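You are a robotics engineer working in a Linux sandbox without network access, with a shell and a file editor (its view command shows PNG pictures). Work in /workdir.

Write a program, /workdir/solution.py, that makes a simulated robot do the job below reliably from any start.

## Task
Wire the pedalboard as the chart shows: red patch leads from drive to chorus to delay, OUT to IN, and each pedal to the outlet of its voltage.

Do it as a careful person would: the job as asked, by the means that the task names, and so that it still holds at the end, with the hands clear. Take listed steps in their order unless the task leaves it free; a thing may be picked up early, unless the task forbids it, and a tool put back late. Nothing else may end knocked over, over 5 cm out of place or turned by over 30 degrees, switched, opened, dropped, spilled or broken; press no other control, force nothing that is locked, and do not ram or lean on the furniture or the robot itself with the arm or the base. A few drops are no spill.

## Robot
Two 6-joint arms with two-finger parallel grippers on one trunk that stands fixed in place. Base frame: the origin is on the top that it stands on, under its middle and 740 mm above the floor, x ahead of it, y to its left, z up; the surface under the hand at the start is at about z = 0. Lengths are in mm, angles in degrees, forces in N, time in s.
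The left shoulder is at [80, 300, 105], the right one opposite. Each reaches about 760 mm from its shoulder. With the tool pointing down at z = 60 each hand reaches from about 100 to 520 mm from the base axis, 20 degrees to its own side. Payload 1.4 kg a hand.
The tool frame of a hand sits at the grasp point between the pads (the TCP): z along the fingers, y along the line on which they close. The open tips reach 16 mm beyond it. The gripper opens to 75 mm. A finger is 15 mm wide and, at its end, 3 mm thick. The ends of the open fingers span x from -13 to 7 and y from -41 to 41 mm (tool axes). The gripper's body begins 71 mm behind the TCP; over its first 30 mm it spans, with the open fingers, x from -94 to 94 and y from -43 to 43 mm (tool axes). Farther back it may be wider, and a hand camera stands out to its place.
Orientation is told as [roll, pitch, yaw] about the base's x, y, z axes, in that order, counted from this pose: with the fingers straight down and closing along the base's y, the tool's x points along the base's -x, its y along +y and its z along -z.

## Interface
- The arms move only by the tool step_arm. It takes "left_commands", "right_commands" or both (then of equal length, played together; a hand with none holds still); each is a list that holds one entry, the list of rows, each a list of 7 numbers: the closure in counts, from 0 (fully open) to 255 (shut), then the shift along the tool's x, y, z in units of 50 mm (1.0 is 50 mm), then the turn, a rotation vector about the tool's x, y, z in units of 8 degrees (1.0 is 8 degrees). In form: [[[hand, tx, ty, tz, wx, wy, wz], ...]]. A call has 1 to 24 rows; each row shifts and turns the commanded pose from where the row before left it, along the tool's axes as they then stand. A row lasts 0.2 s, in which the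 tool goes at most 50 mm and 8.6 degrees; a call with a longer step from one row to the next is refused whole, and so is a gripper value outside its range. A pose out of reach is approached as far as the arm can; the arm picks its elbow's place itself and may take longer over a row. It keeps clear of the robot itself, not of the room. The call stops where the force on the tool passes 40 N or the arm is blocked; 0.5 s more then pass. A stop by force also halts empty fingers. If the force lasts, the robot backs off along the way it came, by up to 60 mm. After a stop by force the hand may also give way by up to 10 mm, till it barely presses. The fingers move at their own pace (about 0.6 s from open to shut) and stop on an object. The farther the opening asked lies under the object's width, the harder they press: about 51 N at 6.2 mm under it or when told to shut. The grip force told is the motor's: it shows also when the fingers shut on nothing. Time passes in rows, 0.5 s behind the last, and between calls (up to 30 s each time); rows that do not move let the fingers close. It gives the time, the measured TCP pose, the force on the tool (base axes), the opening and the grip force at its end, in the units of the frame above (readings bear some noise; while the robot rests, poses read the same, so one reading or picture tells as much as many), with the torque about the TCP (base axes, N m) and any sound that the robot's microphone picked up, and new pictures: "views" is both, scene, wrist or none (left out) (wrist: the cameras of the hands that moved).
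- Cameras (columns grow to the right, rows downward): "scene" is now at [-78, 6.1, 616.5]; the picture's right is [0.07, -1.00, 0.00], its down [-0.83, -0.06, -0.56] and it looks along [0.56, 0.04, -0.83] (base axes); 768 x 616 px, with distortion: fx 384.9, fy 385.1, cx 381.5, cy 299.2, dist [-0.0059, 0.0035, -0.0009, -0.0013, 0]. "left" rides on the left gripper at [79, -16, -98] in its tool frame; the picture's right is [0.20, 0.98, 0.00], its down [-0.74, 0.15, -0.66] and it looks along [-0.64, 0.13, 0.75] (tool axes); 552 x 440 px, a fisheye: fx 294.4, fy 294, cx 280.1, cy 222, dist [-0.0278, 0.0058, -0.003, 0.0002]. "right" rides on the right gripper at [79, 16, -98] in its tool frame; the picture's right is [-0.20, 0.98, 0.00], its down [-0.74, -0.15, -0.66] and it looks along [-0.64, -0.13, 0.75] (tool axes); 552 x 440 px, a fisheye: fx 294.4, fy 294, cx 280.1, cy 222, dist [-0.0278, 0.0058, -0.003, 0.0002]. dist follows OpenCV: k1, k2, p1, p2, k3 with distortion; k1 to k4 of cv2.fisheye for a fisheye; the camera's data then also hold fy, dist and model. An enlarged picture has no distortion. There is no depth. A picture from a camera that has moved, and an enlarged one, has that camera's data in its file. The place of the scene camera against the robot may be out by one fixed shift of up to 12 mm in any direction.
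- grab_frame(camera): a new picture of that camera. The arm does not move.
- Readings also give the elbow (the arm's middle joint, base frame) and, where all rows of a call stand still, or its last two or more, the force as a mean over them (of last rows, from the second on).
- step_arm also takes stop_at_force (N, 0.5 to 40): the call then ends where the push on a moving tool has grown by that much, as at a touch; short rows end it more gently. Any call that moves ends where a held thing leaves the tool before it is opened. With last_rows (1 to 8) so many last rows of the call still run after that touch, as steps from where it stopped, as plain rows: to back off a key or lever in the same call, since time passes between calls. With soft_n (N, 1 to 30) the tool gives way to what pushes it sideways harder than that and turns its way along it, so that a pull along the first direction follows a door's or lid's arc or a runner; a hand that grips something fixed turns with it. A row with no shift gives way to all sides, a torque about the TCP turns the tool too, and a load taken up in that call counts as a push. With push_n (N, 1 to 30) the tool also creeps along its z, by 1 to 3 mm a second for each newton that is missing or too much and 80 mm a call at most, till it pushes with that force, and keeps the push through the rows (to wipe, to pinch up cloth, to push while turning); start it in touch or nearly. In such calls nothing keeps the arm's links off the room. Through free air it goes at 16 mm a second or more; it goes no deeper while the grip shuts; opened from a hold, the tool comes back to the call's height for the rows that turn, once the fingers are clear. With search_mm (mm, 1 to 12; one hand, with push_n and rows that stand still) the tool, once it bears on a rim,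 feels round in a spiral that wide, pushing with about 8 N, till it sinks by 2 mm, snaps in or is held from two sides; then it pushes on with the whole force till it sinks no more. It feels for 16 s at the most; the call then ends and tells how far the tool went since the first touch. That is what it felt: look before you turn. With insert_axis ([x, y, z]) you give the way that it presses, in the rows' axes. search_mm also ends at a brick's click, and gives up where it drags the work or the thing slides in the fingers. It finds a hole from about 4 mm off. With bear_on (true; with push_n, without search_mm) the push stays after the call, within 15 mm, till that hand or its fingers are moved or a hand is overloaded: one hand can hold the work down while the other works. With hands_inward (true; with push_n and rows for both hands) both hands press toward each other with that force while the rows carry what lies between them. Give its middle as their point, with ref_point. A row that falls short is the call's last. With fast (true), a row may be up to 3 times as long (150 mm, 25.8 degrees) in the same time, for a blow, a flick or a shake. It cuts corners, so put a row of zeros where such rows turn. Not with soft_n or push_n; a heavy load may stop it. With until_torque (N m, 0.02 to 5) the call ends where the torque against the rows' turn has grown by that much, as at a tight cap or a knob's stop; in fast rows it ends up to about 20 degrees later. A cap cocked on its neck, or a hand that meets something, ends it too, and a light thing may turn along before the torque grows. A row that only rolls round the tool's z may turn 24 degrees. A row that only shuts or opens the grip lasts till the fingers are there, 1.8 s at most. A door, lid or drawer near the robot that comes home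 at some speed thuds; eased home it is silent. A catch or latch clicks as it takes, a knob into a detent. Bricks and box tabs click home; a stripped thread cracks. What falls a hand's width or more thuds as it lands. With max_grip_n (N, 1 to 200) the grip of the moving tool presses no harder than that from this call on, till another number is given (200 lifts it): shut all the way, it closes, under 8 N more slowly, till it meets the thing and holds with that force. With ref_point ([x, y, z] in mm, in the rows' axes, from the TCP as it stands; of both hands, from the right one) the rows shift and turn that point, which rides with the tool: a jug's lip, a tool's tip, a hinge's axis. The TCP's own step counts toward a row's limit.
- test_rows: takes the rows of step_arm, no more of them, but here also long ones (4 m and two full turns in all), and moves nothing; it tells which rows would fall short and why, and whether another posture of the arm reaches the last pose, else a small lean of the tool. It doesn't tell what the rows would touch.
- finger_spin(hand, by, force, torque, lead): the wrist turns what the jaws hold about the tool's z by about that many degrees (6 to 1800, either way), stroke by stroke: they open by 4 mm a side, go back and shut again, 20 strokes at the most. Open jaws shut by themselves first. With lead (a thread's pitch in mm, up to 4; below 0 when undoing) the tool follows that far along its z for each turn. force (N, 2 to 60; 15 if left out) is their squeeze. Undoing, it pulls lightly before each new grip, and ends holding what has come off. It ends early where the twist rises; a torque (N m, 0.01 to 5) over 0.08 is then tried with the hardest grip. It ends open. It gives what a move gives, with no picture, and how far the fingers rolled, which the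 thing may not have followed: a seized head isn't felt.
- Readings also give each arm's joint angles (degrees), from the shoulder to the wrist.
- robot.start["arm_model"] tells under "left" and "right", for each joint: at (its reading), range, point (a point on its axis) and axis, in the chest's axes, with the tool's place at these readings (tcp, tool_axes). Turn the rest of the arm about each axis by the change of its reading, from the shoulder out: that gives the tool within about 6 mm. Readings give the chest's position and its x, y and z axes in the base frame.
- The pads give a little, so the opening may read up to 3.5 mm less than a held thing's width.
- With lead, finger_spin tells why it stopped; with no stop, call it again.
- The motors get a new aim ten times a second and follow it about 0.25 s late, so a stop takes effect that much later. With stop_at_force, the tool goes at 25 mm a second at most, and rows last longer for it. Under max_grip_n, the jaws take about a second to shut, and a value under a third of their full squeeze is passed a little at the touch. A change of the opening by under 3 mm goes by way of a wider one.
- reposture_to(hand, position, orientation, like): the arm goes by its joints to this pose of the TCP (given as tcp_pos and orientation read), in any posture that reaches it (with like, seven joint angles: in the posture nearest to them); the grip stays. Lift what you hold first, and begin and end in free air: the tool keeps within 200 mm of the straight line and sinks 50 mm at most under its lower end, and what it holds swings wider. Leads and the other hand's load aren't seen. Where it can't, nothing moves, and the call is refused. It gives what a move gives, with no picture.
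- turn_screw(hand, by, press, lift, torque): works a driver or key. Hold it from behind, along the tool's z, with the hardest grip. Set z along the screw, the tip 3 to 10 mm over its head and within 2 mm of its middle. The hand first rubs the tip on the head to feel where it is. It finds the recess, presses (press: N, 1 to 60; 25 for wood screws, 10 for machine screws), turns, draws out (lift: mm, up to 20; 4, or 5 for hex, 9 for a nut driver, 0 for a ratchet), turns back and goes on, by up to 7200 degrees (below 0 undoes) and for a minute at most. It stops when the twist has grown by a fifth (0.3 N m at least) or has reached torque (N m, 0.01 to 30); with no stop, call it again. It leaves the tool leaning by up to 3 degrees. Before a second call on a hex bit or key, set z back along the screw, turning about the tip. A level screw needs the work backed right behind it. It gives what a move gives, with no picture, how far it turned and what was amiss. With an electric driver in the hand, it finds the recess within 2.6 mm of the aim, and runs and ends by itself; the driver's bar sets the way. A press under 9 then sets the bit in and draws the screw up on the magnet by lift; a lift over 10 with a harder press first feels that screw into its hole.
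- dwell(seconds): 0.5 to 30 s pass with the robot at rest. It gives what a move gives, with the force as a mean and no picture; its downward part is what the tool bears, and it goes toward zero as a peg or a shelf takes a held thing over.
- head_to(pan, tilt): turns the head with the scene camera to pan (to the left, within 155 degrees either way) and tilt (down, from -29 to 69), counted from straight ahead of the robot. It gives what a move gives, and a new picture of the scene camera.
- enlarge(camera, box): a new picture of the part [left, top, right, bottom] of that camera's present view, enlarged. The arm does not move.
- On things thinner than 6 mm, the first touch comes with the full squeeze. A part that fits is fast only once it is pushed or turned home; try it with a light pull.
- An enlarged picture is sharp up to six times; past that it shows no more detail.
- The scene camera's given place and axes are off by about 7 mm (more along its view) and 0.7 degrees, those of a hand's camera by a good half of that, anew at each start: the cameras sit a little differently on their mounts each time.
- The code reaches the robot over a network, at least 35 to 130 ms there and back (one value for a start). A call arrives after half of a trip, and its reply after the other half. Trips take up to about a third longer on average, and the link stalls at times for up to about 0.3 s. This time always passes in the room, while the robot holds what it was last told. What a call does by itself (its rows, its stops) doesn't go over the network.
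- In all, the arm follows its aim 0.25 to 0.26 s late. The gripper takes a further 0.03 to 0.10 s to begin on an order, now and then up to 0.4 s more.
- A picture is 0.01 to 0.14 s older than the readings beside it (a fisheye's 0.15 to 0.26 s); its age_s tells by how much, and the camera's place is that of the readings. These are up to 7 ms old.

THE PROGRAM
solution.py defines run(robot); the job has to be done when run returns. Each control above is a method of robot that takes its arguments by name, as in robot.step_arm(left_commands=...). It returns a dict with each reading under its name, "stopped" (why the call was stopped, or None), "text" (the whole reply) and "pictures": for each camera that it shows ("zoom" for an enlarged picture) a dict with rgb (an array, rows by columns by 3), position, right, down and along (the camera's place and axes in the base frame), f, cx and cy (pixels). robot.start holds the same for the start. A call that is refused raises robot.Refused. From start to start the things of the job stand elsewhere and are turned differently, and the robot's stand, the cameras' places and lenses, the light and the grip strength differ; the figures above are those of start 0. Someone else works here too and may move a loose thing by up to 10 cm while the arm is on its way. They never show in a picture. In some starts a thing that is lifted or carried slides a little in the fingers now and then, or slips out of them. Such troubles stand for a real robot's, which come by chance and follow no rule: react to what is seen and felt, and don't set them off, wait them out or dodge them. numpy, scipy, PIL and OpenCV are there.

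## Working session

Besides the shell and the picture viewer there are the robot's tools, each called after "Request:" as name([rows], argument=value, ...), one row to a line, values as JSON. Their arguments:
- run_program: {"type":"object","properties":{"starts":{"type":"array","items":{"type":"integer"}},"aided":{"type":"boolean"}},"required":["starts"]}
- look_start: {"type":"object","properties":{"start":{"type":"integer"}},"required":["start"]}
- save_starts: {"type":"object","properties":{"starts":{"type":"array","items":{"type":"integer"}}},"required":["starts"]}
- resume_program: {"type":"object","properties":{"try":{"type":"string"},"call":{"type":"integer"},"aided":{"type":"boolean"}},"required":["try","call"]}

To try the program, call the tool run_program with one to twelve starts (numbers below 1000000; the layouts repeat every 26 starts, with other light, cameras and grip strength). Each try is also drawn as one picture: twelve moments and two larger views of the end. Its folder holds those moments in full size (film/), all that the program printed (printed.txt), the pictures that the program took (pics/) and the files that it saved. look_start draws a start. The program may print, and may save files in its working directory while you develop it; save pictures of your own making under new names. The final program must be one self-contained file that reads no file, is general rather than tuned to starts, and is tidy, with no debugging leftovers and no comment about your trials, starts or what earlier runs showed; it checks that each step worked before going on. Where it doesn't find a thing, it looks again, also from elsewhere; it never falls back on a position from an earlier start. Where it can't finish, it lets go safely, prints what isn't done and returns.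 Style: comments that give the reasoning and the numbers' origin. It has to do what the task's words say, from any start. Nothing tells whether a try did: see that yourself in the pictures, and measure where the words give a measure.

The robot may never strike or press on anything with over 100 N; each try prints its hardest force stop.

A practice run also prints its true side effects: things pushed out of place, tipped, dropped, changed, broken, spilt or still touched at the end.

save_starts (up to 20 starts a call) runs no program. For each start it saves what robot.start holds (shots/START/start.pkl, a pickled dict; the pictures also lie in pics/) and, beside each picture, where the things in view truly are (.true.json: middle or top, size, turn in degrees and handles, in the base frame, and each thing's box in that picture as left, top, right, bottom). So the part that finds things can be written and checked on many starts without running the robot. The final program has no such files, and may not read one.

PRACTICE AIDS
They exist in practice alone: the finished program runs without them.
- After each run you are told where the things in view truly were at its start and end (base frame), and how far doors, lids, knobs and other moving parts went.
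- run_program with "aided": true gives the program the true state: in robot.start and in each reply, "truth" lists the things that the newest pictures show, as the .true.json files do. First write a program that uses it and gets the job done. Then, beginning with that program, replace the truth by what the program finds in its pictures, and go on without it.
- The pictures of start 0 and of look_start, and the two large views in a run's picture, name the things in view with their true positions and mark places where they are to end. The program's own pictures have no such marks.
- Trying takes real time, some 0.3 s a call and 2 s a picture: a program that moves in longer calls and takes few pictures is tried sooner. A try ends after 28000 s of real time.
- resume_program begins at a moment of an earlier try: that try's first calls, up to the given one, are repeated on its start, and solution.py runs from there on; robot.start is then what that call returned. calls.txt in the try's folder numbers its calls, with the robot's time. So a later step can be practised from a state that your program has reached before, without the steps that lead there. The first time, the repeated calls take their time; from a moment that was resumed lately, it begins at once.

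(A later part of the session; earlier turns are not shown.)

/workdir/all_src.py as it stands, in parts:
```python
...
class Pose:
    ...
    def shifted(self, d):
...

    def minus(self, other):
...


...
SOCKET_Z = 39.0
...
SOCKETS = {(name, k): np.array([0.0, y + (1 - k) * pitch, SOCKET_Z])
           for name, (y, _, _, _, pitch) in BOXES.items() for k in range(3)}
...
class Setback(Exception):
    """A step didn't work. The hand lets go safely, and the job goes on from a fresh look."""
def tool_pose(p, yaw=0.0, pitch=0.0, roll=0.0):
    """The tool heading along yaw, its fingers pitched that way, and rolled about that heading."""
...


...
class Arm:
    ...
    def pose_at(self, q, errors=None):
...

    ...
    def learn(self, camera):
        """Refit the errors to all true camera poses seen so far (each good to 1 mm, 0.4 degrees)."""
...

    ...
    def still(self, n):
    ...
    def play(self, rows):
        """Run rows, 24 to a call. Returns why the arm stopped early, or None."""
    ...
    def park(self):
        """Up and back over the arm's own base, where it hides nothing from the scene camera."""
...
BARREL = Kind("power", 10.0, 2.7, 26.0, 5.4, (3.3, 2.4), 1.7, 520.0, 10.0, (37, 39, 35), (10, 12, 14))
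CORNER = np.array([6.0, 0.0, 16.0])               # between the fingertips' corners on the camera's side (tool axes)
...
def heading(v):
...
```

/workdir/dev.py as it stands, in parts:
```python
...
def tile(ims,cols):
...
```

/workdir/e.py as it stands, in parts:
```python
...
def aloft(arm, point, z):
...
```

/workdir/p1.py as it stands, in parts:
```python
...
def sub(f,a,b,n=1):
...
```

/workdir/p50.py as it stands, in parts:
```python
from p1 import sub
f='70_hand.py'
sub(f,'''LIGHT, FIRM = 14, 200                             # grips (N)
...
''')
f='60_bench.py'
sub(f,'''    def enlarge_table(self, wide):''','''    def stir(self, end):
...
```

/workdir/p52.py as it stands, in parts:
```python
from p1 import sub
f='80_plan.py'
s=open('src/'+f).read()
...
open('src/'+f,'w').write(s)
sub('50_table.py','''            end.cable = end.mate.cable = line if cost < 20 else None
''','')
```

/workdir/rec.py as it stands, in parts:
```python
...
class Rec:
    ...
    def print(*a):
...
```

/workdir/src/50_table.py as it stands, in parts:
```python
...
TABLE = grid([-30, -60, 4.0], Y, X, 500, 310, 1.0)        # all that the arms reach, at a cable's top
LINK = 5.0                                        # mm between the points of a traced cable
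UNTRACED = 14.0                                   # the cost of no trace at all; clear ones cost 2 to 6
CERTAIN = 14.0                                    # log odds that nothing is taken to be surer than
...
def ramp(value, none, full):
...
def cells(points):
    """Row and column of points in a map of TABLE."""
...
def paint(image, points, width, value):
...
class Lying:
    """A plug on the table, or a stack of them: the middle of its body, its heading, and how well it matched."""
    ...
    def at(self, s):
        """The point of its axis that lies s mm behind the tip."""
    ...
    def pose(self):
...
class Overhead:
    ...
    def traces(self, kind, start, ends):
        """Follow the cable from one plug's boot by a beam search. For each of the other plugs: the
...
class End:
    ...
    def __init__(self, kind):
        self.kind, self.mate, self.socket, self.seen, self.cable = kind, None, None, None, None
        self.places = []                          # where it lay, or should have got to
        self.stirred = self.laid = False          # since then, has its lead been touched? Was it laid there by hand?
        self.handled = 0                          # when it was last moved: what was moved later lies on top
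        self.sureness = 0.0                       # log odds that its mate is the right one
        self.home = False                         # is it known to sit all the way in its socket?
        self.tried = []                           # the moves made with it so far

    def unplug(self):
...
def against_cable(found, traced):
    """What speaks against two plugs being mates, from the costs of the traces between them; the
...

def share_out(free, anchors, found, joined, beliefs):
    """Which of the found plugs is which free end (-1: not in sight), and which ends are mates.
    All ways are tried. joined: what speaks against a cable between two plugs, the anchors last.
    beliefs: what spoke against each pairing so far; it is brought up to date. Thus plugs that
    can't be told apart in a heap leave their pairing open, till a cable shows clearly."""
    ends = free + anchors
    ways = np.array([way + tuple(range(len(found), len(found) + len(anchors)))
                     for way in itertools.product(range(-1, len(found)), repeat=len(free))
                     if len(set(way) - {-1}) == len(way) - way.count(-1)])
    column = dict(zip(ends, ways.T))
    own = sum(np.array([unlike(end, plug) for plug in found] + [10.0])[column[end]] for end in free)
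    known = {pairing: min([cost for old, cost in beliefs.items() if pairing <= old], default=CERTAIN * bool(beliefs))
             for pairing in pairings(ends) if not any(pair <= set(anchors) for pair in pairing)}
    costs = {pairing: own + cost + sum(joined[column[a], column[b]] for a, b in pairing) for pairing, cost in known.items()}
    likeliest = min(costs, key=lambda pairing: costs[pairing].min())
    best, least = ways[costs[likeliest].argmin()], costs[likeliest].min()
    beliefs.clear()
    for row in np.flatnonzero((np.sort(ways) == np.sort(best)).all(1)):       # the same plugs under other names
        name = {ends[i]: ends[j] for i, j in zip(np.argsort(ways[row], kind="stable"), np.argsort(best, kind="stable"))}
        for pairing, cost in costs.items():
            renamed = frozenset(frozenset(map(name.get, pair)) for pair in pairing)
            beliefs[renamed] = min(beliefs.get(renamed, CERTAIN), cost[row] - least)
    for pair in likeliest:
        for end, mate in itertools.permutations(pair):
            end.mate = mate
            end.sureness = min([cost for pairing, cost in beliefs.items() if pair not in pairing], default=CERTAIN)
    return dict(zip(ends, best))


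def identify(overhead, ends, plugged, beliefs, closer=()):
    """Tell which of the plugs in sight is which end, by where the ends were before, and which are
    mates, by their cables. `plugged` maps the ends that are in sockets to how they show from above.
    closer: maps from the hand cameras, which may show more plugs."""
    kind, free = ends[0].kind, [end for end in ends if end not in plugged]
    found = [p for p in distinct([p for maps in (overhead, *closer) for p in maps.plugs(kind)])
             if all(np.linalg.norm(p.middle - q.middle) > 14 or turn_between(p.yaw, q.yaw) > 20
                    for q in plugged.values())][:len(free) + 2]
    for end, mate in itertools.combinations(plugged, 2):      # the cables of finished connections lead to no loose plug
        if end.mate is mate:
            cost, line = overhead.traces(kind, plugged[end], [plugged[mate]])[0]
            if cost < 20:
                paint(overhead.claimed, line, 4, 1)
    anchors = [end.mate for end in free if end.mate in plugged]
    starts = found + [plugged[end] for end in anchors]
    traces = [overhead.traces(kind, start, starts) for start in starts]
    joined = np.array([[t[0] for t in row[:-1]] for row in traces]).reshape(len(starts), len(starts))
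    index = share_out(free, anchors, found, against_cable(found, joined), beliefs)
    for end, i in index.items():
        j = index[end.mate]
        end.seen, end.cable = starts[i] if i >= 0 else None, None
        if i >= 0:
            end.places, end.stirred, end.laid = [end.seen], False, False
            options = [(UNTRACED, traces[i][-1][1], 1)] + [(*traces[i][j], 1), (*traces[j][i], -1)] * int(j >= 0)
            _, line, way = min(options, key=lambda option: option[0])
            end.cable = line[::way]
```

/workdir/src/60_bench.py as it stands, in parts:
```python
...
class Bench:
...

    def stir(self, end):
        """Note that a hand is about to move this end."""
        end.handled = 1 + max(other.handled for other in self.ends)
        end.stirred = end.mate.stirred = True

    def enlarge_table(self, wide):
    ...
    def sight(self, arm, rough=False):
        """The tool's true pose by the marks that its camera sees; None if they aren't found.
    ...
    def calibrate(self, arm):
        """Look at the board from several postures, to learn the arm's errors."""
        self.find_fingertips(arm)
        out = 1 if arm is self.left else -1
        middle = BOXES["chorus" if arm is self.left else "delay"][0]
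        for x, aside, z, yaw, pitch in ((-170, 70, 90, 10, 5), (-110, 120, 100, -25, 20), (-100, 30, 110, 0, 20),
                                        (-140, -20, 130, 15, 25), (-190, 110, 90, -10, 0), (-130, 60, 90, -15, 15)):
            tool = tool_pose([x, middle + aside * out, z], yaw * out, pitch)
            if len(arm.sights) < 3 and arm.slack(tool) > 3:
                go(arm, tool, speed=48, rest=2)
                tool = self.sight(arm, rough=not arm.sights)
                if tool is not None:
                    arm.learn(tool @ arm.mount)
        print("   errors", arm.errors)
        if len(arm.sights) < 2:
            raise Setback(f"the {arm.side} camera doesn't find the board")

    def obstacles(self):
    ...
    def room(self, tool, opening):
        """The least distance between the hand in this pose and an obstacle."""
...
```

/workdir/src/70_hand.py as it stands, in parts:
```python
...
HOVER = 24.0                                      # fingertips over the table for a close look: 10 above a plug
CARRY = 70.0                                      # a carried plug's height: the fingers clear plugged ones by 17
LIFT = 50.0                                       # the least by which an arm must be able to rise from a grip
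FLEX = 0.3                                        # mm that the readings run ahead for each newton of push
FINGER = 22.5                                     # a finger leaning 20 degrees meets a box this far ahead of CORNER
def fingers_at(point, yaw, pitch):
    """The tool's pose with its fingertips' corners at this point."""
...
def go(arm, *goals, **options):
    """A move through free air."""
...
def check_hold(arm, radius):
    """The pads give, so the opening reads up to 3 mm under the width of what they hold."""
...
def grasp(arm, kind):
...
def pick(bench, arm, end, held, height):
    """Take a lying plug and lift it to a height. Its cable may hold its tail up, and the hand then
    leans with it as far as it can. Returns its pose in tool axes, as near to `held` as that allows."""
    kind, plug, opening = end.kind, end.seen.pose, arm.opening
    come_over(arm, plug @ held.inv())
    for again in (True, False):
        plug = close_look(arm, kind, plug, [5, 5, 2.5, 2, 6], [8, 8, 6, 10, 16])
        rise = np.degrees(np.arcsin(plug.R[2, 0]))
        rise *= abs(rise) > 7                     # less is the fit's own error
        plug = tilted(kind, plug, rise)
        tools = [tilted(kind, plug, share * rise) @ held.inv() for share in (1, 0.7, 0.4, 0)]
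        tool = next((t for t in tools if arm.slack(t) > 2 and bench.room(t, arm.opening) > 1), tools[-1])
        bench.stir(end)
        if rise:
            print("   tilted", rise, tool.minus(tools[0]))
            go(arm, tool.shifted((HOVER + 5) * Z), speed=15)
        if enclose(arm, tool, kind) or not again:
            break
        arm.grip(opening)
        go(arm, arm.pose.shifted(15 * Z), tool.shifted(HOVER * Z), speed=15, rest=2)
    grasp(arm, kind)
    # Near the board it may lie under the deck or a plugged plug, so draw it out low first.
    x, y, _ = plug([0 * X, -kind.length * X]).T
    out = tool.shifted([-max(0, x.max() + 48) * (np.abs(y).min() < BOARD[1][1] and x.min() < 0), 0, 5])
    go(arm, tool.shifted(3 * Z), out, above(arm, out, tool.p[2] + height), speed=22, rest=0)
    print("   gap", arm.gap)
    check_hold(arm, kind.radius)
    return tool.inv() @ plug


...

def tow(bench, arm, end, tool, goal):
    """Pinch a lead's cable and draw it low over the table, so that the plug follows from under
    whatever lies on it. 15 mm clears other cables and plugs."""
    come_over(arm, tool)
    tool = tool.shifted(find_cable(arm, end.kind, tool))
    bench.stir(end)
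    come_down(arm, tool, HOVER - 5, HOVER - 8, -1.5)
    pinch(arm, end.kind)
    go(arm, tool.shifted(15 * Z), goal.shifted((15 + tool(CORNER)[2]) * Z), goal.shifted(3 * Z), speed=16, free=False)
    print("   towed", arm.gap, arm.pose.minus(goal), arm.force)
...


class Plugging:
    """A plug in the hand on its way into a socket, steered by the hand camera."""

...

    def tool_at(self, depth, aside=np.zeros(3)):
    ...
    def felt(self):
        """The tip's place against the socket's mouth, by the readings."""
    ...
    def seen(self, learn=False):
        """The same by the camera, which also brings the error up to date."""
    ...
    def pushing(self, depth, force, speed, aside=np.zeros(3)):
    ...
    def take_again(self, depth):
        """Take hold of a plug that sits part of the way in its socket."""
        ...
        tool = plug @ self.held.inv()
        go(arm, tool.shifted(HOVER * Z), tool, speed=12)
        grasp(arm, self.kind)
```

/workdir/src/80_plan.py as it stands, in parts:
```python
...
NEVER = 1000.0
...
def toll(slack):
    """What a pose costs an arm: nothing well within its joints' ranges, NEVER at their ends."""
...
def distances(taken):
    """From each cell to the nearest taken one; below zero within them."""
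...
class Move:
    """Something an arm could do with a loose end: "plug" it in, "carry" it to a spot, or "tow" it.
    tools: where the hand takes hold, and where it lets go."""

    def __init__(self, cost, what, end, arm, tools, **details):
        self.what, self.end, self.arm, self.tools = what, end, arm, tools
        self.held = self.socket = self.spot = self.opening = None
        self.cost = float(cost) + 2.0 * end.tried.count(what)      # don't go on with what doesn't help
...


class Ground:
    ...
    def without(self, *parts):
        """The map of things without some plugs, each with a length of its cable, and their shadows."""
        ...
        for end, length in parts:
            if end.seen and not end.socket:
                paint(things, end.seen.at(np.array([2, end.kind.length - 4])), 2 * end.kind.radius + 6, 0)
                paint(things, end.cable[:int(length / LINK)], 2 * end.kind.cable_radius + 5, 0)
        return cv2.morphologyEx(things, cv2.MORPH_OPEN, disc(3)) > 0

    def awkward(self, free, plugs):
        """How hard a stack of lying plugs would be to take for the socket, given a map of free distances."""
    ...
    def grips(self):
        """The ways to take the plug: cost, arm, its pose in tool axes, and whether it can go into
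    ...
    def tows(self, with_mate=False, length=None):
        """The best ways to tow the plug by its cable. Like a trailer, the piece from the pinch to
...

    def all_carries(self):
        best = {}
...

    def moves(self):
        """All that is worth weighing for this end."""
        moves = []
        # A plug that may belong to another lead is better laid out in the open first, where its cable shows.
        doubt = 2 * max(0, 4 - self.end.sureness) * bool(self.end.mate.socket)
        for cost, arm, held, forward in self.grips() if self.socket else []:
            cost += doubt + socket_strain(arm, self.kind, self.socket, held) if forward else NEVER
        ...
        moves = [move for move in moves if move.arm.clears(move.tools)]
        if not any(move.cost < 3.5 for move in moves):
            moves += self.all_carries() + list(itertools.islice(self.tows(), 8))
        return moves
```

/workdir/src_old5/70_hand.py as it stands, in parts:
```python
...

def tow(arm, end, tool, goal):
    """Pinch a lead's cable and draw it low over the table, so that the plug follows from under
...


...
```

```bash
cd /workdir && cut -c1-170 runs/027_start134/out.txt | tail -23; python tops.py 026/140:-1 027/134:-1
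```

```text
[48 72s]    down 16.0 [-1.  -0.4  0.1 -0.2  0.3 -0.4] [ 0.1 -1.1  1.6]
[49 73s]    down 6.5 [ 0.4  1.5  0.6  0.1 -0.   0.2] [-0.4 -0.2  3.6]
[50 74s]    round 11.9 0.1
[51 76s]    down -1 [-0.6 -1.2  1.  -0.1  0.1 -0.6] [-1.5 -1.4  3. ]
[53 78s]    gap 9.5
[54 82s] up 100 [ 1.8 -1.9 -1.3 -0.1  0.1 -0.3] [1.8 3.7 3. ] 9.5 None 
[56 83s] up 125 [-0.5 -2.1 -5.8 -0.8  0.7  0.1] [ 2.2 -0.1 -1.2] 9.5 None 
[57 84s] up 150 [-0.5 -0.6 -4.6 -0.6  0.5  0. ] [ 0.8 -0.3 -1.5] 9.5 None 
[58 85s] up 175 [ 0.2  2.2 -3.3 -0.4  0.6  0.5] [ 0.6 -1.1 -3.4] 9.5 None 
[59 86s] up 200 [-0.4 -0.5 -5.3 -0.9  0.6  0.2] [-0.6 -0.2 -3.1] 9.5 None 
[61 87s] up 225 [-0.2  3.6 -3.  -0.4  0.3  0.5] [-1.   0.8 -3.6] 9.5 None 
[62 88s] up 250 [ 1.8  4.3 -0.6  0.1  0.1  0.5] [-0.9  1.  -2.8] 9.5 None 
[63 89s] up 275 [ 3.5  3.8 -0.3  0.3  0.1  0.5] [-1.3  1.2 -3.6] 9.5 None 
[64 90s] up 300 [ 3.5  4.4  2.1  0.5 -0.3  0.6] [-1.4  1.1 -3.7] 9.5 None 
[66 92s] up 325 [ 4.6  4.9  2.2  0.9 -0.5  0.5] [ 1.5 -1.4 -2. ] 9.5 None 
[67 93s] up 350 [ 4.8  6.1  9.1  1.9 -1.5  0.5] [-0.2  0.9 -5.3] 9.5 None 
[68 94s] up 375 [ 5.   5.7  8.2  1.8 -1.1  0.9] [-0.3  1.5 -4.2] 9.5 None 
[69 95s] up 400 [ 4.7  5.8 16.2  2.6 -2.5  0.9] [-0.   0.2 -4.4] 9.5 None 
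[71 96s] up 425 [-2.5  1.8 27.4  4.  -4.5  1.1] [ 1.8 -3.2 -7.6] 9.5 None 
[72 97s] up 450 [-4.5  1.  35.9  5.1 -5.7  1.1] [ 0.8 -0.5 -9.2] 9.5 None 
[73 98s] up 475 [-8.3  1.1 50.5  7.4 -8.   1.9] [  0.7  -0.1 -11.6] 9.5 None 
[74 99s] up 500 [-12.4   0.2  65.6   9.5 -10.6   2.4] [  1.4  -1.7 -11.9] 9.5 None 
[84 108s] look base [-417.9   -4.4] 0.1 [0.99, 0.9, 0.96, 0.94, 1.0, 1.0, None, 1.0, 0.94, 0.93] mates 0-1:14 2-3:14 4-5:14 6-7:4 8-9:4
```

View /workdir/v/a.png

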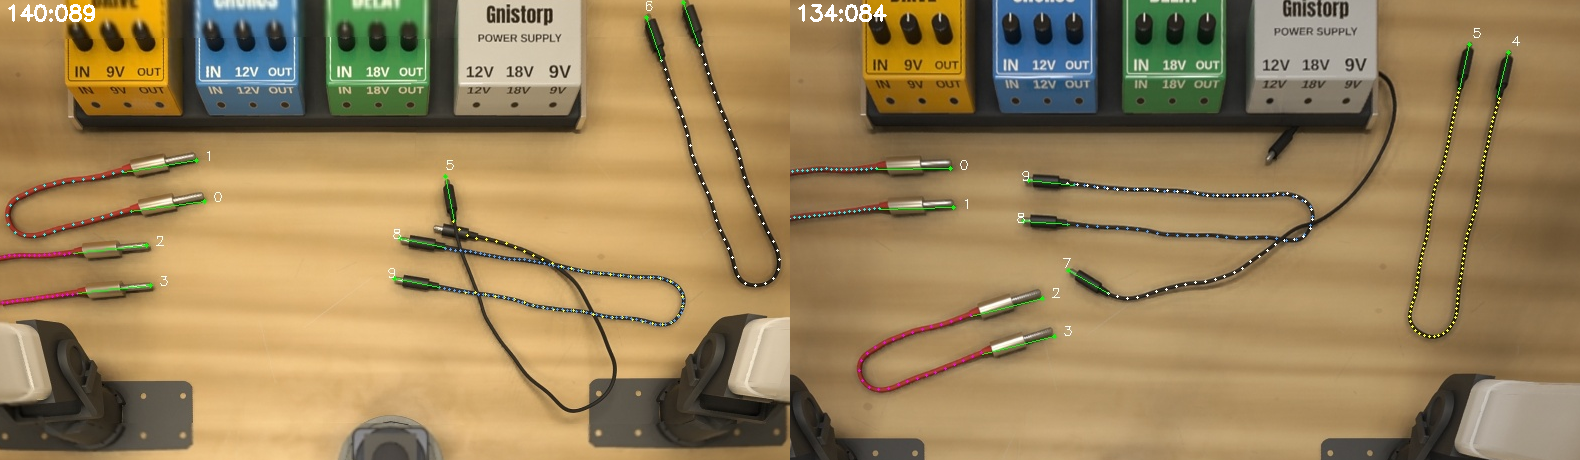

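```bash
cd /workdir && cat p1.py; cat > /tmp/a.py <<'EOF'
from p1 import sub
# ---- table
sub('50_table.py','''        self.handled = 0                          # when it was last moved: what was moved later lies on top
        self.sureness = 0.0                       # log odds that its mate is the right one
''','''        self.sureness = 0.0                       # log odds that its mate is the right one
        self.traced = UNTRACED                    # the cost of the trace to its mate
        self.caught = False                       # does the board hold its cable?
''')
sub('50_table.py','def share_out(free, anchors, found, joined, beliefs):','def share_out(free, anchors, found, joined, beliefs, finished):')
sub('50_table.py','''            renamed = frozenset(frozenset(map(name.get, pair)) for pair in pairing)
''','''            renamed = frozenset(frozenset(map(name.get, pair)) for pair in pairing) | finished
''')
sub('50_table.py','''    for end, mate in itertools.combinations(plugged, 2):      # the cables of finished connections lead to no loose plug
        if end.mate is mate:
            cost, line = overhead.traces(kind, plugged[end], [plugged[mate]])[0]
            if cost < 20:
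                paint(overhead.claimed, line, 4, 1)
''','''    finished = [pair for pair in itertools.combinations(plugged, 2) if pair[0].mate is pair[1]]
    for end, mate in finished:                    # their cables lead to no loose plug
        cost, line = overhead.traces(kind, plugged[end], [plugged[mate]])[0]
        if cost < 20:
            paint(overhead.claimed, line, 4, 1)
''')
sub('50_table.py','against_cable(found, joined), beliefs)','against_cable(found, joined), beliefs, frozenset(map(frozenset, finished)))')
sub('50_table.py','''            _, line, way = min(options''','''            end.traced, line, way = min(options''')
# ---- bench
sub('60_bench.py','''    def stir(self, end):
        """Note that a hand is about to move this end."""
        end.handled = 1 + max(other.handled for other in self.ends)
        end.stirred = end.mate.stirred = True
''','''    def paid_out(self, end, spot):
        """Note that the lead has hung from this end, so that the plug now at the spot is its mate."""
        end.mate.places, end.mate.laid = [spot], True
        beliefs = self.beliefs[end.kind]
        beliefs.update({pairing: CERTAIN for pairing in beliefs if frozenset((end, end.mate)) not in pairing})
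''')
sub('60_bench.py','''        for x, aside, z, yaw, pitch in ((-170, 70, 90, 10, 5), (-110, 120, 100, -25, 20), (-100, 30, 110, 0, 20),
                                        (-140, -20, 130, 15, 25), (-190, 110, 90, -10, 0), (-130, 60, 90, -15, 15)):
            tool = tool_pose([x, middle + aside * out, z], yaw * out, pitch)
            if len(arm.sights) < 3 and arm.slack(tool) > 3:
                go(arm, tool, speed=48, rest=2)
                tool = self.sight(arm, rough=not arm.sights)
                if tool is not None:
                    arm.learn(tool @ arm.mount)
''','''        for x, aside, z, yaw, pitch in ((-170, 70, 90, 10, 5), (-110, 120, 100, -25, 20), (-100, 30, 110, 0, 20),
                                        (-140, -20, 130, 15, 25), (-190, 110, 90, -10, 0), (-130, 60, 90, -15, 15),
                                        (-110, -40, 100, -20, 10), (-90, 80, 100, 10, 10)):
            tool = tool_pose([x, middle + aside * out, z], yaw * out, pitch)
            if len(arm.sights) < 3 and arm.slack(tool) > 8 and arm.room(tool) > 20:
                if arm.move(tool, speed=48, rest=2):
                    arm.park()
                    continue
                tool = self.sight(arm, rough=not arm.sights)
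                if tool is not None:
                    arm.learn(tool @ arm.mount)
''')
# ---- hand
sub('70_hand.py','        bench.stir(end)\n        if rise','        end.stirred = end.mate.stirred = True\n        if rise')
sub('70_hand.py','    bench.stir(end)\n    come_down','    end.stirred = end.mate.stirred = True\n    come_down')
sub('70_hand.py','def tow(bench, arm, end, tool, goal):','def tow(arm, end, tool, goal):')
sub('70_hand.py','''FLEX = 0.3 ''','''HANG = BARREL.cable + 2 * BARREL.length - BARREL.grips[0]      # a power lead, from the fingertips to its other tip
TOP = HANG + 100                                  # held this high, it hangs clear of the knobs
DRAG = 40.0                                       # its tip is drawn this far over the table, to stop its swing and aim it
FLEX = 0.3 ''')
sub('70_hand.py','''class Plugging:''','''def aloft(arm, points, z):
    """The tool's poses with the fingertips this high over points. It heads away from the shoulder,
    and the higher it is the more it pitches up, as the arm's reach demands."""
    points = np.asarray(points, float)
    z = np.broadcast_to(z, points.shape[:-1])
    yaw = heading((points - arm.base(arm.chain.points[0])[:2]).T)
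    return fingers_at(points @ [X, Y] + z[..., None] * Z, yaw, np.interp(z, (160, 290, TOP), (20, 45, 125)))


def glide(arm, point, z):
    """A move that starts and ends gently. It lasts for three swings of the hanging lead, and so adds next to none."""
    start, t = arm.pose_at(arm.aim)(CORNER), np.linspace(0, 1, 23)[1:]
    way = start + np.outer(t - np.sin(2 * np.pi * t) / (2 * np.pi), [*point, z] - start)
    go(arm, *[aloft(arm, p[:2], p[2]) for p in way], speed=49, free=False)


def hoist(arm, end, point):
    """Raise the held plug over a point till its whole lead hangs free of all the others. A free
    lead bends the soft wrist by under 2 degrees; each newton of pull adds about one."""
    for z in np.linspace(130, HANG - 15, 12):
        tool = aloft(arm, point, z)
        go(arm, tool, speed=25, free=False)
        print("   up", round(z), tool.minus(arm.pose), arm.gap)
        if np.linalg.norm(tool.minus(arm.pose)[3:]) > 4:
            end.caught = end.mate.caught = True
            raise Setback(f"the {end.kind.name} lead is caught")
    glide(arm, point, TOP)
    check_hold(arm, end.kind.radius)


def heights_along(path):
    """How high the hand is at the evenly spaced points of a path (or paths) along which it lets a lead down."""
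    length = np.linalg.norm(np.diff(path, axis=-2), axis=-1).sum(-1)[..., None]
    done = ramp(length * np.linspace(0, 1, path.shape[-2]), DRAG, length)
    return HANG - 15 - done * (HANG - 15 - CARRY)


def pay_out(arm, end, path):
    """Let the hanging lead down along a path. Its other plug comes to lie at the start, pointing away from it."""
    heights = heights_along(path)
    glide(arm, path[0], TOP)
    glide(arm, path[0], heights[0])
    go(arm, *[aloft(arm, point, z) for point, z in zip(path[1:-1], heights[1:-1])], speed=22, rest=0)
    check_hold(arm, end.kind.radius)


def sink(arm):
    """Bring a hoisted plug straight down to where plugs are carried."""
    *point, height = arm.pose(CORNER)
    if height > 130:
        arm.move(*[aloft(arm, point, z) for z in np.linspace(height, 100, 8)], speed=25, free=False)


class Plugging:''')
sub('70_hand.py','''        go(arm, tool.shifted(HOVER * Z), tool, speed=12)
        grasp(arm, self.kind)
''','''        go(arm, tool.shifted(HOVER * Z), tool, speed=12)
        grasp(arm, self.kind)

    def pull_out(self):
        """Draw the plug out of its socket, with the wrist set against a light pull."""
        arm, home = self.arm, self.kind.home
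        self.take_again(home)
        self.end.unplug()
        arm.play(self.pushing(home, -3, 4) + self.pushing(-12, -3, 2.5) + arm.still(1))
        print("   pulled", self.felt(), arm.force, arm.heard)
        go(arm, self.tool_at(-28), self.tool_at(-28, (CARRY - SOCKET_Z) * Z), speed=15, free=False)
        check_hold(arm, self.kind.radius)
''')
# ---- plan
sub('80_plan.py','''    """Something an arm could do with a loose end: "plug" it in, "carry" it to a spot, or "tow" it.
    tools: where the hand takes hold, and where it lets go."""''','''    """Something an arm could do with an end: "plug" it in, "carry" it to a spot, "tow" it, or "hoist"
    it, lay its mate at a spot and plug it in. tools: where the hand takes hold, and where it lets go."""''')
sub('80_plan.py','self.held = self.socket = self.spot = self.opening = None','self.held = self.socket = self.spot = self.path = self.opening = None')
sub('80_plan.py','''            if end.seen and not end.socket:
                paint(things, end.seen.at(np.array([2, end.kind.length - 4])), 2 * end.kind.radius + 6, 0)
                paint(things, end.cable[:int(length / LINK)], 2 * end.kind.cable_radius + 5, 0)
''','''            if end.seen:
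                paint(things, end.seen.at(np.array([2, end.kind.length - 4])), 2 * end.kind.radius + 6, 0)
                paint(things, end.cable[:int(length / LINK)], 2 * end.kind.cable_radius + 5, 0)
''')
sub('80_plan.py','''    def all_carries(self):''','''    def pay_out(self, arm, socket):
        """The best way to lay this end, with its lead hanging from a hand that is bound for a socket:
        cost, spot and the hand's path. That runs straight back from the plug, and then round by a
        detour that takes up the cable's length."""
        kind, bench = self.kind, self.bench
        spots = np.array(list(itertools.product(range(-250, 200, 15), range(-490, -40, 15), range(-60, 101, 20))), float)
        laid = Lying(kind, spots[:, :2], spots[:, 2])
        free, ground = distances(self.without((self.end, kind.cable), (self.end.mate, kind.cable)) | self.barred), distances(self.barred)
        cost = (np.mean([self.awkward(free, Lying(kind, laid.middle, laid.yaw + off)) for off in (-20, 20)], 0)
                + np.maximum(0, 50 - free[cells(laid.middle)]) / 10 + np.maximum(0, 10 - free[cells(laid.at(-DRAG))]) / 6
                + NEVER * (ground[cells(laid.at(-DRAG))] < -12) + toll(arm.slack(aloft(arm, laid.at(-DRAG), TOP))))
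        best = np.argsort(cost)[:80]
        detours = np.array(list(itertools.product(range(-260, 200, 30), range(-520, -40, 30))), float)
        k, detours = np.repeat(best, len(detours)), np.tile(detours, (len(best), 1))
        goal = SOCKETS[socket][:2] + 0 * detours
        corners = np.stack([laid.at(-DRAG)[k], laid.at(100)[k], detours, goal - [120, 0], goal - [65, 0]], 1)
        legs = np.diff(corners, axis=1) @ [1, 1j]
        along = np.cumsum(np.abs(legs), 1) - np.abs(legs)
        length = np.abs(legs).sum(1)
        shares = ramp((length[:, None] * np.linspace(0, 1, 20))[..., None] - along[:, None], 0, np.abs(legs)[:, None] + 1e-6)
        paths = corners[:, :1] + shares @ np.diff(corners, axis=1)
        plugs = np.array([end.seen.middle for end in bench.ends
                          if end.seen and not end.socket and end not in (self.end, self.end.mate)] + [TABLE[0, 0, :2]])
        cost = (cost[k] + np.abs(length - HANG) / 50
                + (np.maximum(0, np.abs(np.angle(legs[:, 1:] / (legs[:, :-1] + 1e-6), deg=True)) - 90) / 30).sum(1)
                + np.maximum(0, 25 - ground[cells(paths[:, 3:-1])].min(1)) / 6
                + np.maximum(0, 70 - np.linalg.norm(paths[:, 7:] - laid.middle[k, None], axis=-1).min(1)) / 8
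                + (np.maximum(0, 35 - np.linalg.norm(paths[:, :, None] - plugs, axis=-1).min(1)) / 12).sum(1))
        order = np.argsort(cost)[:3000]
        slack = arm.slack(aloft(arm, paths[order].reshape(-1, 2), heights_along(paths[order]).ravel()))
        cost = cost[order] + toll(slack.reshape(len(order), -1).min(1) - 4)
        chosen = order[cost.argmin()]
        return cost.min(), Lying(kind, laid.middle[k[chosen]], laid.yaw[k[chosen]]), paths[chosen]

    def all_carries(self):''')
sub('80_plan.py','''    def moves(self):
        """All that is worth weighing for this end."""
        moves = []
        # A plug that may belong to another lead is better laid out in the open first, where its cable shows.
        doubt = 2 * max(0, 4 - self.end.sureness) * bool(self.end.mate.socket)
''','''    def moves(self, mates=None):
        """All that is worth weighing for this end. mates: the ground for its mate, if the lead is to be hoisted."""
        moves = []
        # A plug that may belong to another lead is better laid out in the open first, where its cable shows.
        doubt = 2 * max(0, 4 - self.end.sureness) * bool(self.end.mate.socket)
''')
sub('80_plan.py','''        if not any(move.cost < 3.5 for move in moves):
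            moves += self.all_carries() + list(itertools.islice(self.tows(), 8))
        return moves
''','''        others = [] if any(move.cost < 3.5 for move in moves) else self.all_carries() + list(itertools.islice(self.tows(), 8))
        if mates:                                 # whatever comes first, the mate has to be laid in the end
            ways = {arm: mates.pay_out(arm, self.socket) for arm in self.takers}
            least = min(way[0] for way in ways.values())
            for k, move in enumerate(moves if least < NEVER else []):
                cost, spot, path = ways[move.arm]
                moves[k] = Move(move.cost + cost - least, "hoist", self.end, move.arm, move.tools,
                                held=move.held, socket=self.socket, spot=spot, path=path)
            if not others and not any(move.cost < 3.5 for move in moves):
                others = self.all_carries()
        return [move for move in moves + others if move.cost < NEVER]
''')
EOF
PYTHONPATH=. python /tmp/a.py
```

```text
import re
def sub(f,a,b,n=1):
    s=open('src/'+f).read(); assert s.count(a)>=1,(f,a); assert n==0 or s.count(a)==n,(f,a,s.count(a)); open('src/'+f,'w').write(s.replace(a,b))
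```

```bash
cd /workdir && ls && cat mk.sh && cat e.py && wc -l src/*.py && cat rec.py
```

```text
all_src.py
cam.py
coll.npy
coll.npz
coll2.npy
crop.py
d2.py
d3.py
dev.py
e.py
e0.py
ex.py
exp_common.py
fits.py
ins.py
kin.py
m26.py
mem.log
mk.sh
mkset.py
p1.py
p2.py
p3.py
p4.py
p5.py
p50.py
p51.py
p52.py
p6.py
p7.py
p8.py
p9.py
pics
rec.py
runs
set
shots
sm.py
solution.py
src
src_old1
src_old2
src_old3
src_old4
src_old5
src_old6
start0
t1.py
t10.py
t11.py
t12.py
t13.py
t2.py
t20.py
t21.py
t22.py
t23.py
t24.py
t25.py
t26.py
t27.py
t28.py
t29.py
t3.py
t30.py
t31.py
t32.py
t33.py
t34.py
t35.py
t36.py
t37.py
t38.py
t39.py
t4.py
t40.py
t41.py
t42.py
t43.py
t44.py
t45.py
t46.py
t47.py
t48.py
t49.py
t5.py
t50.py
t6.py
t7.py
t8.py
t9.py
tl.py
tops.py
v
x1.py
x2.py
cd /workdir; cat src/*.py e.py rec.py > solution.py; python -m pyflakes solution.py 2>/dev/null | grep -v "note\|redefinition"; python -c "compile(open('solution.py').read(),'s','exec')"
RESUME=('023_start134',40); END=(-68,-15); PP=(-90.,-150)
STEPS=1
def aloft(arm, point, z):
    foot = arm.base(arm.chain.points[0])
    return fingers_at([*point, z], heading(point - foot[:2]) * ramp(z, 70, 300), np.interp(z, (100, 640), (30, 120)))
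def run(robot):
    bench = Bench(robot)
    advance(bench); advance(bench); bench.look(); robot.old=[]
    r=robot.dwell(seconds=0.5)
    for arm in bench.arms: arm.take(r); arm.reset_command()
    note("look", bench=bench)
    arm, end = bench.right, min(bench.ends[4:],key=lambda e:np.linalg.norm(e.seen.middle-END))
    held = grip_on(BARREL, 37, 20); arm.opening = 22
    held2 = pick(bench, arm, end, held, CARRY)
    shot = lambda: robot.grab_frame(camera="scene")
    P = np.array(PP)
    for z in range(100, 620, 25):
        t=aloft(arm, P, z); st=arm.move(t, speed=25, rest=1, free=False); miss=t.minus(arm.pose)
        print('up', z, miss, arm.force, arm.gap, st, arm.heard)
        if z%100==0: shot()
        if np.linalg.norm(miss[3:])>13 or st: break
    shot()
    go(arm, *[aloft(arm, P, h) for h in np.linspace(z-40,70,6)], speed=25)
    let_go(arm)
    bench.look(); note("look", bench=bench)
   132 src/10_view.py
   166 src/20_board.py
   279 src/30_arm.py
   148 src/40_plug.py
   305 src/50_table.py
   213 src/60_bench.py
   383 src/70_hand.py
   283 src/80_plan.py
   268 src/90_job.py
  2177 total
import pickle, glob as _glob, os as _os
def _loadlog(run):
    d=_glob.glob(f'/workdir/runs/{run}*')[0]
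    log=pickle.load(open(d+'/log.pkl','rb'))
    fs={}
    for f in sorted(_glob.glob(d+'/pics/*.png'),key=lambda f:int(_os.path.basename(f).split('_')[0])):
        fs.setdefault(f[:-4].split('_')[-1],[]).append(f)
    for n,k,r in log[::-1]:
        for c,p in r.get('pictures',{}).items():
            if 'file' not in p: p['file']=fs[c].pop()
    return log
class Rec:
    def __init__(s,robot,resume=None):
        s.robot=robot; s.Refused=robot.Refused; s.old=[]
        if resume:
            s.old=_loadlog(resume[0])[:resume[1]+1]; s.start=s.fat(s.old.pop(0)[2])
        else: s.start=robot.start
        s.log=[('start',{},s.slim(s.start))]
    def fat(s,r):
        return dict(r,pictures={c:dict(p,rgb=cv2.imread(p['file'])[:,:,::-1].copy()) for c,p in r['pictures'].items()})
    def slim(s,r):
        return {k:({c:{a:b for a,b in p.items() if a!='rgb'} for c,p in v.items()} if k=='pictures' else v) for k,v in r.items()}
    def __getattr__(s,n):
        def f(**k):
            if s.old:
                n0,k,r=s.old.pop(0); assert n0==n,(n0,n,len(s.log)); r=s.fat(r)
            else: r=getattr(s.robot,n)(**k)
            s.log.append((n,k,s.slim(r))); return r
        return f
    def save(s): pickle.dump(s.log,open('log.pkl','wb'))
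def _top(o,plugs=(),lines=()):
    im=np.ascontiguousarray(o.rgb.copy())
    P=lambda p:tuple(int(v) for v in cells(p)[::-1])
    for k,l in enumerate(lines):
        if l is not None:
            for p in l[::2]: cv2.circle(im,P(p),1,[(0,255,255),(255,0,255),(255,255,0),(255,255,255),(80,160,255)][k//2%5],-1)
    for p in plugs:
        if p: cv2.line(im,P(p.at(0.)),P(p.at(p.kind.length)),(0,255,0),1); cv2.circle(im,P(p.at(0.)),2,(0,255,0),-1)
    im=np.ascontiguousarray(im[::-1,::-1])
    for k,p in enumerate(plugs):
        if p:
            c=P(p.at(-8.)); cv2.putText(im,'%d'%k,(im.shape[1]-c[0],im.shape[0]-c[1]),0,.45,(255,255,255),1)
    return im.clip(0,255).astype(np.uint8)
_run=run
def run(robot):
    global print, note
    import builtins, traceback, time
    np.set_printoptions(precision=1,suppress=True,linewidth=200)
    robot=Rec(robot,globals().get('RESUME'))
    out=open('out.txt','w'); notes=[]
    plain=lambda v:(v.R,v.p) if isinstance(v,Pose) else v
    def print(*a):
        t=[r['t'] for _,_,r in robot.log if 't' in r][-1]
        builtins.print(f'[{len(robot.log)-1} {t:.0f}s]',*a,file=out,flush=True)
    def note(what,bench=None,**k):
        n=len(robot.log)-1
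        if bench:
            cv2.imwrite(f'top_{n:03d}.jpg',_top(bench.overhead,[e.seen for e in bench.ends],[None if e.socket else e.cable for e in bench.ends])[...,::-1])
            k=dict(handled=[e.handled for e in bench.ends],scene=bench.scene.pose,base=bench.left.base,sockets=[e.socket for e in bench.ends],errors=[a.errors for a in bench.arms],
                ends=[(e.seen and (e.seen.middle,e.seen.yaw,e.seen.score),e.cable,[t if isinstance(t,str) else (t[0],t[1].side) for t in e.tried],e.home) for e in bench.ends])
            print('look base',bench.left.base.p[:2],round(heading(bench.left.base.R[:,0]),1),[None if e.socket else e.seen and round(float(e.seen.score),2) for e in bench.ends],'mates',' '.join(f'{k}-{bench.ends.index(e.mate)}:{e.sureness:.0f}' for k,e in enumerate(bench.ends) if k<bench.ends.index(e.mate)))
        notes.append((what,n,{a:plain(b) for a,b in k.items()}))
    try: _run(robot)
    except Exception: print(traceback.format_exc())
    finally: robot.save(); pickle.dump(notes,open('notes.pkl','wb'))
if 'INJECT' in globals():
    _nts=pickle.load(open(_glob.glob(f'/workdir/runs/{INJECT[0]}*')[0]+'/notes.pkl','rb'))
    _looks=[(i,k) for w,i,k in _nts if w=='look']
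    RESUME=(INJECT[0],_looks[2][0]); _advance=advance; _state=[]
    def advance(bench):
        if len(bench.robot.log)>_looks[1][0]+3 and not _state:
            _state.append(1); bench.look(); bench.robot.old=[]
            k=[k for i,k in _looks if i==INJECT[1]][0]
            for e,s,(seen,cable,tried,home) in zip(bench.ends,k['sockets'],k['ends']):
                e.socket=s; e.seen=seen and Lying(e.kind,*seen); e.places=[e.seen]*bool(seen); e.home=home; e.cable=None
            for e,h in zip(bench.ends,k.get('handled',globals().get('HANDLED',[]))): e.handled=h
            r=bench.robot.dwell(seconds=0.5)
            for arm in bench.arms: arm.take(r); arm.reset_command()
        return _advance(bench)
```

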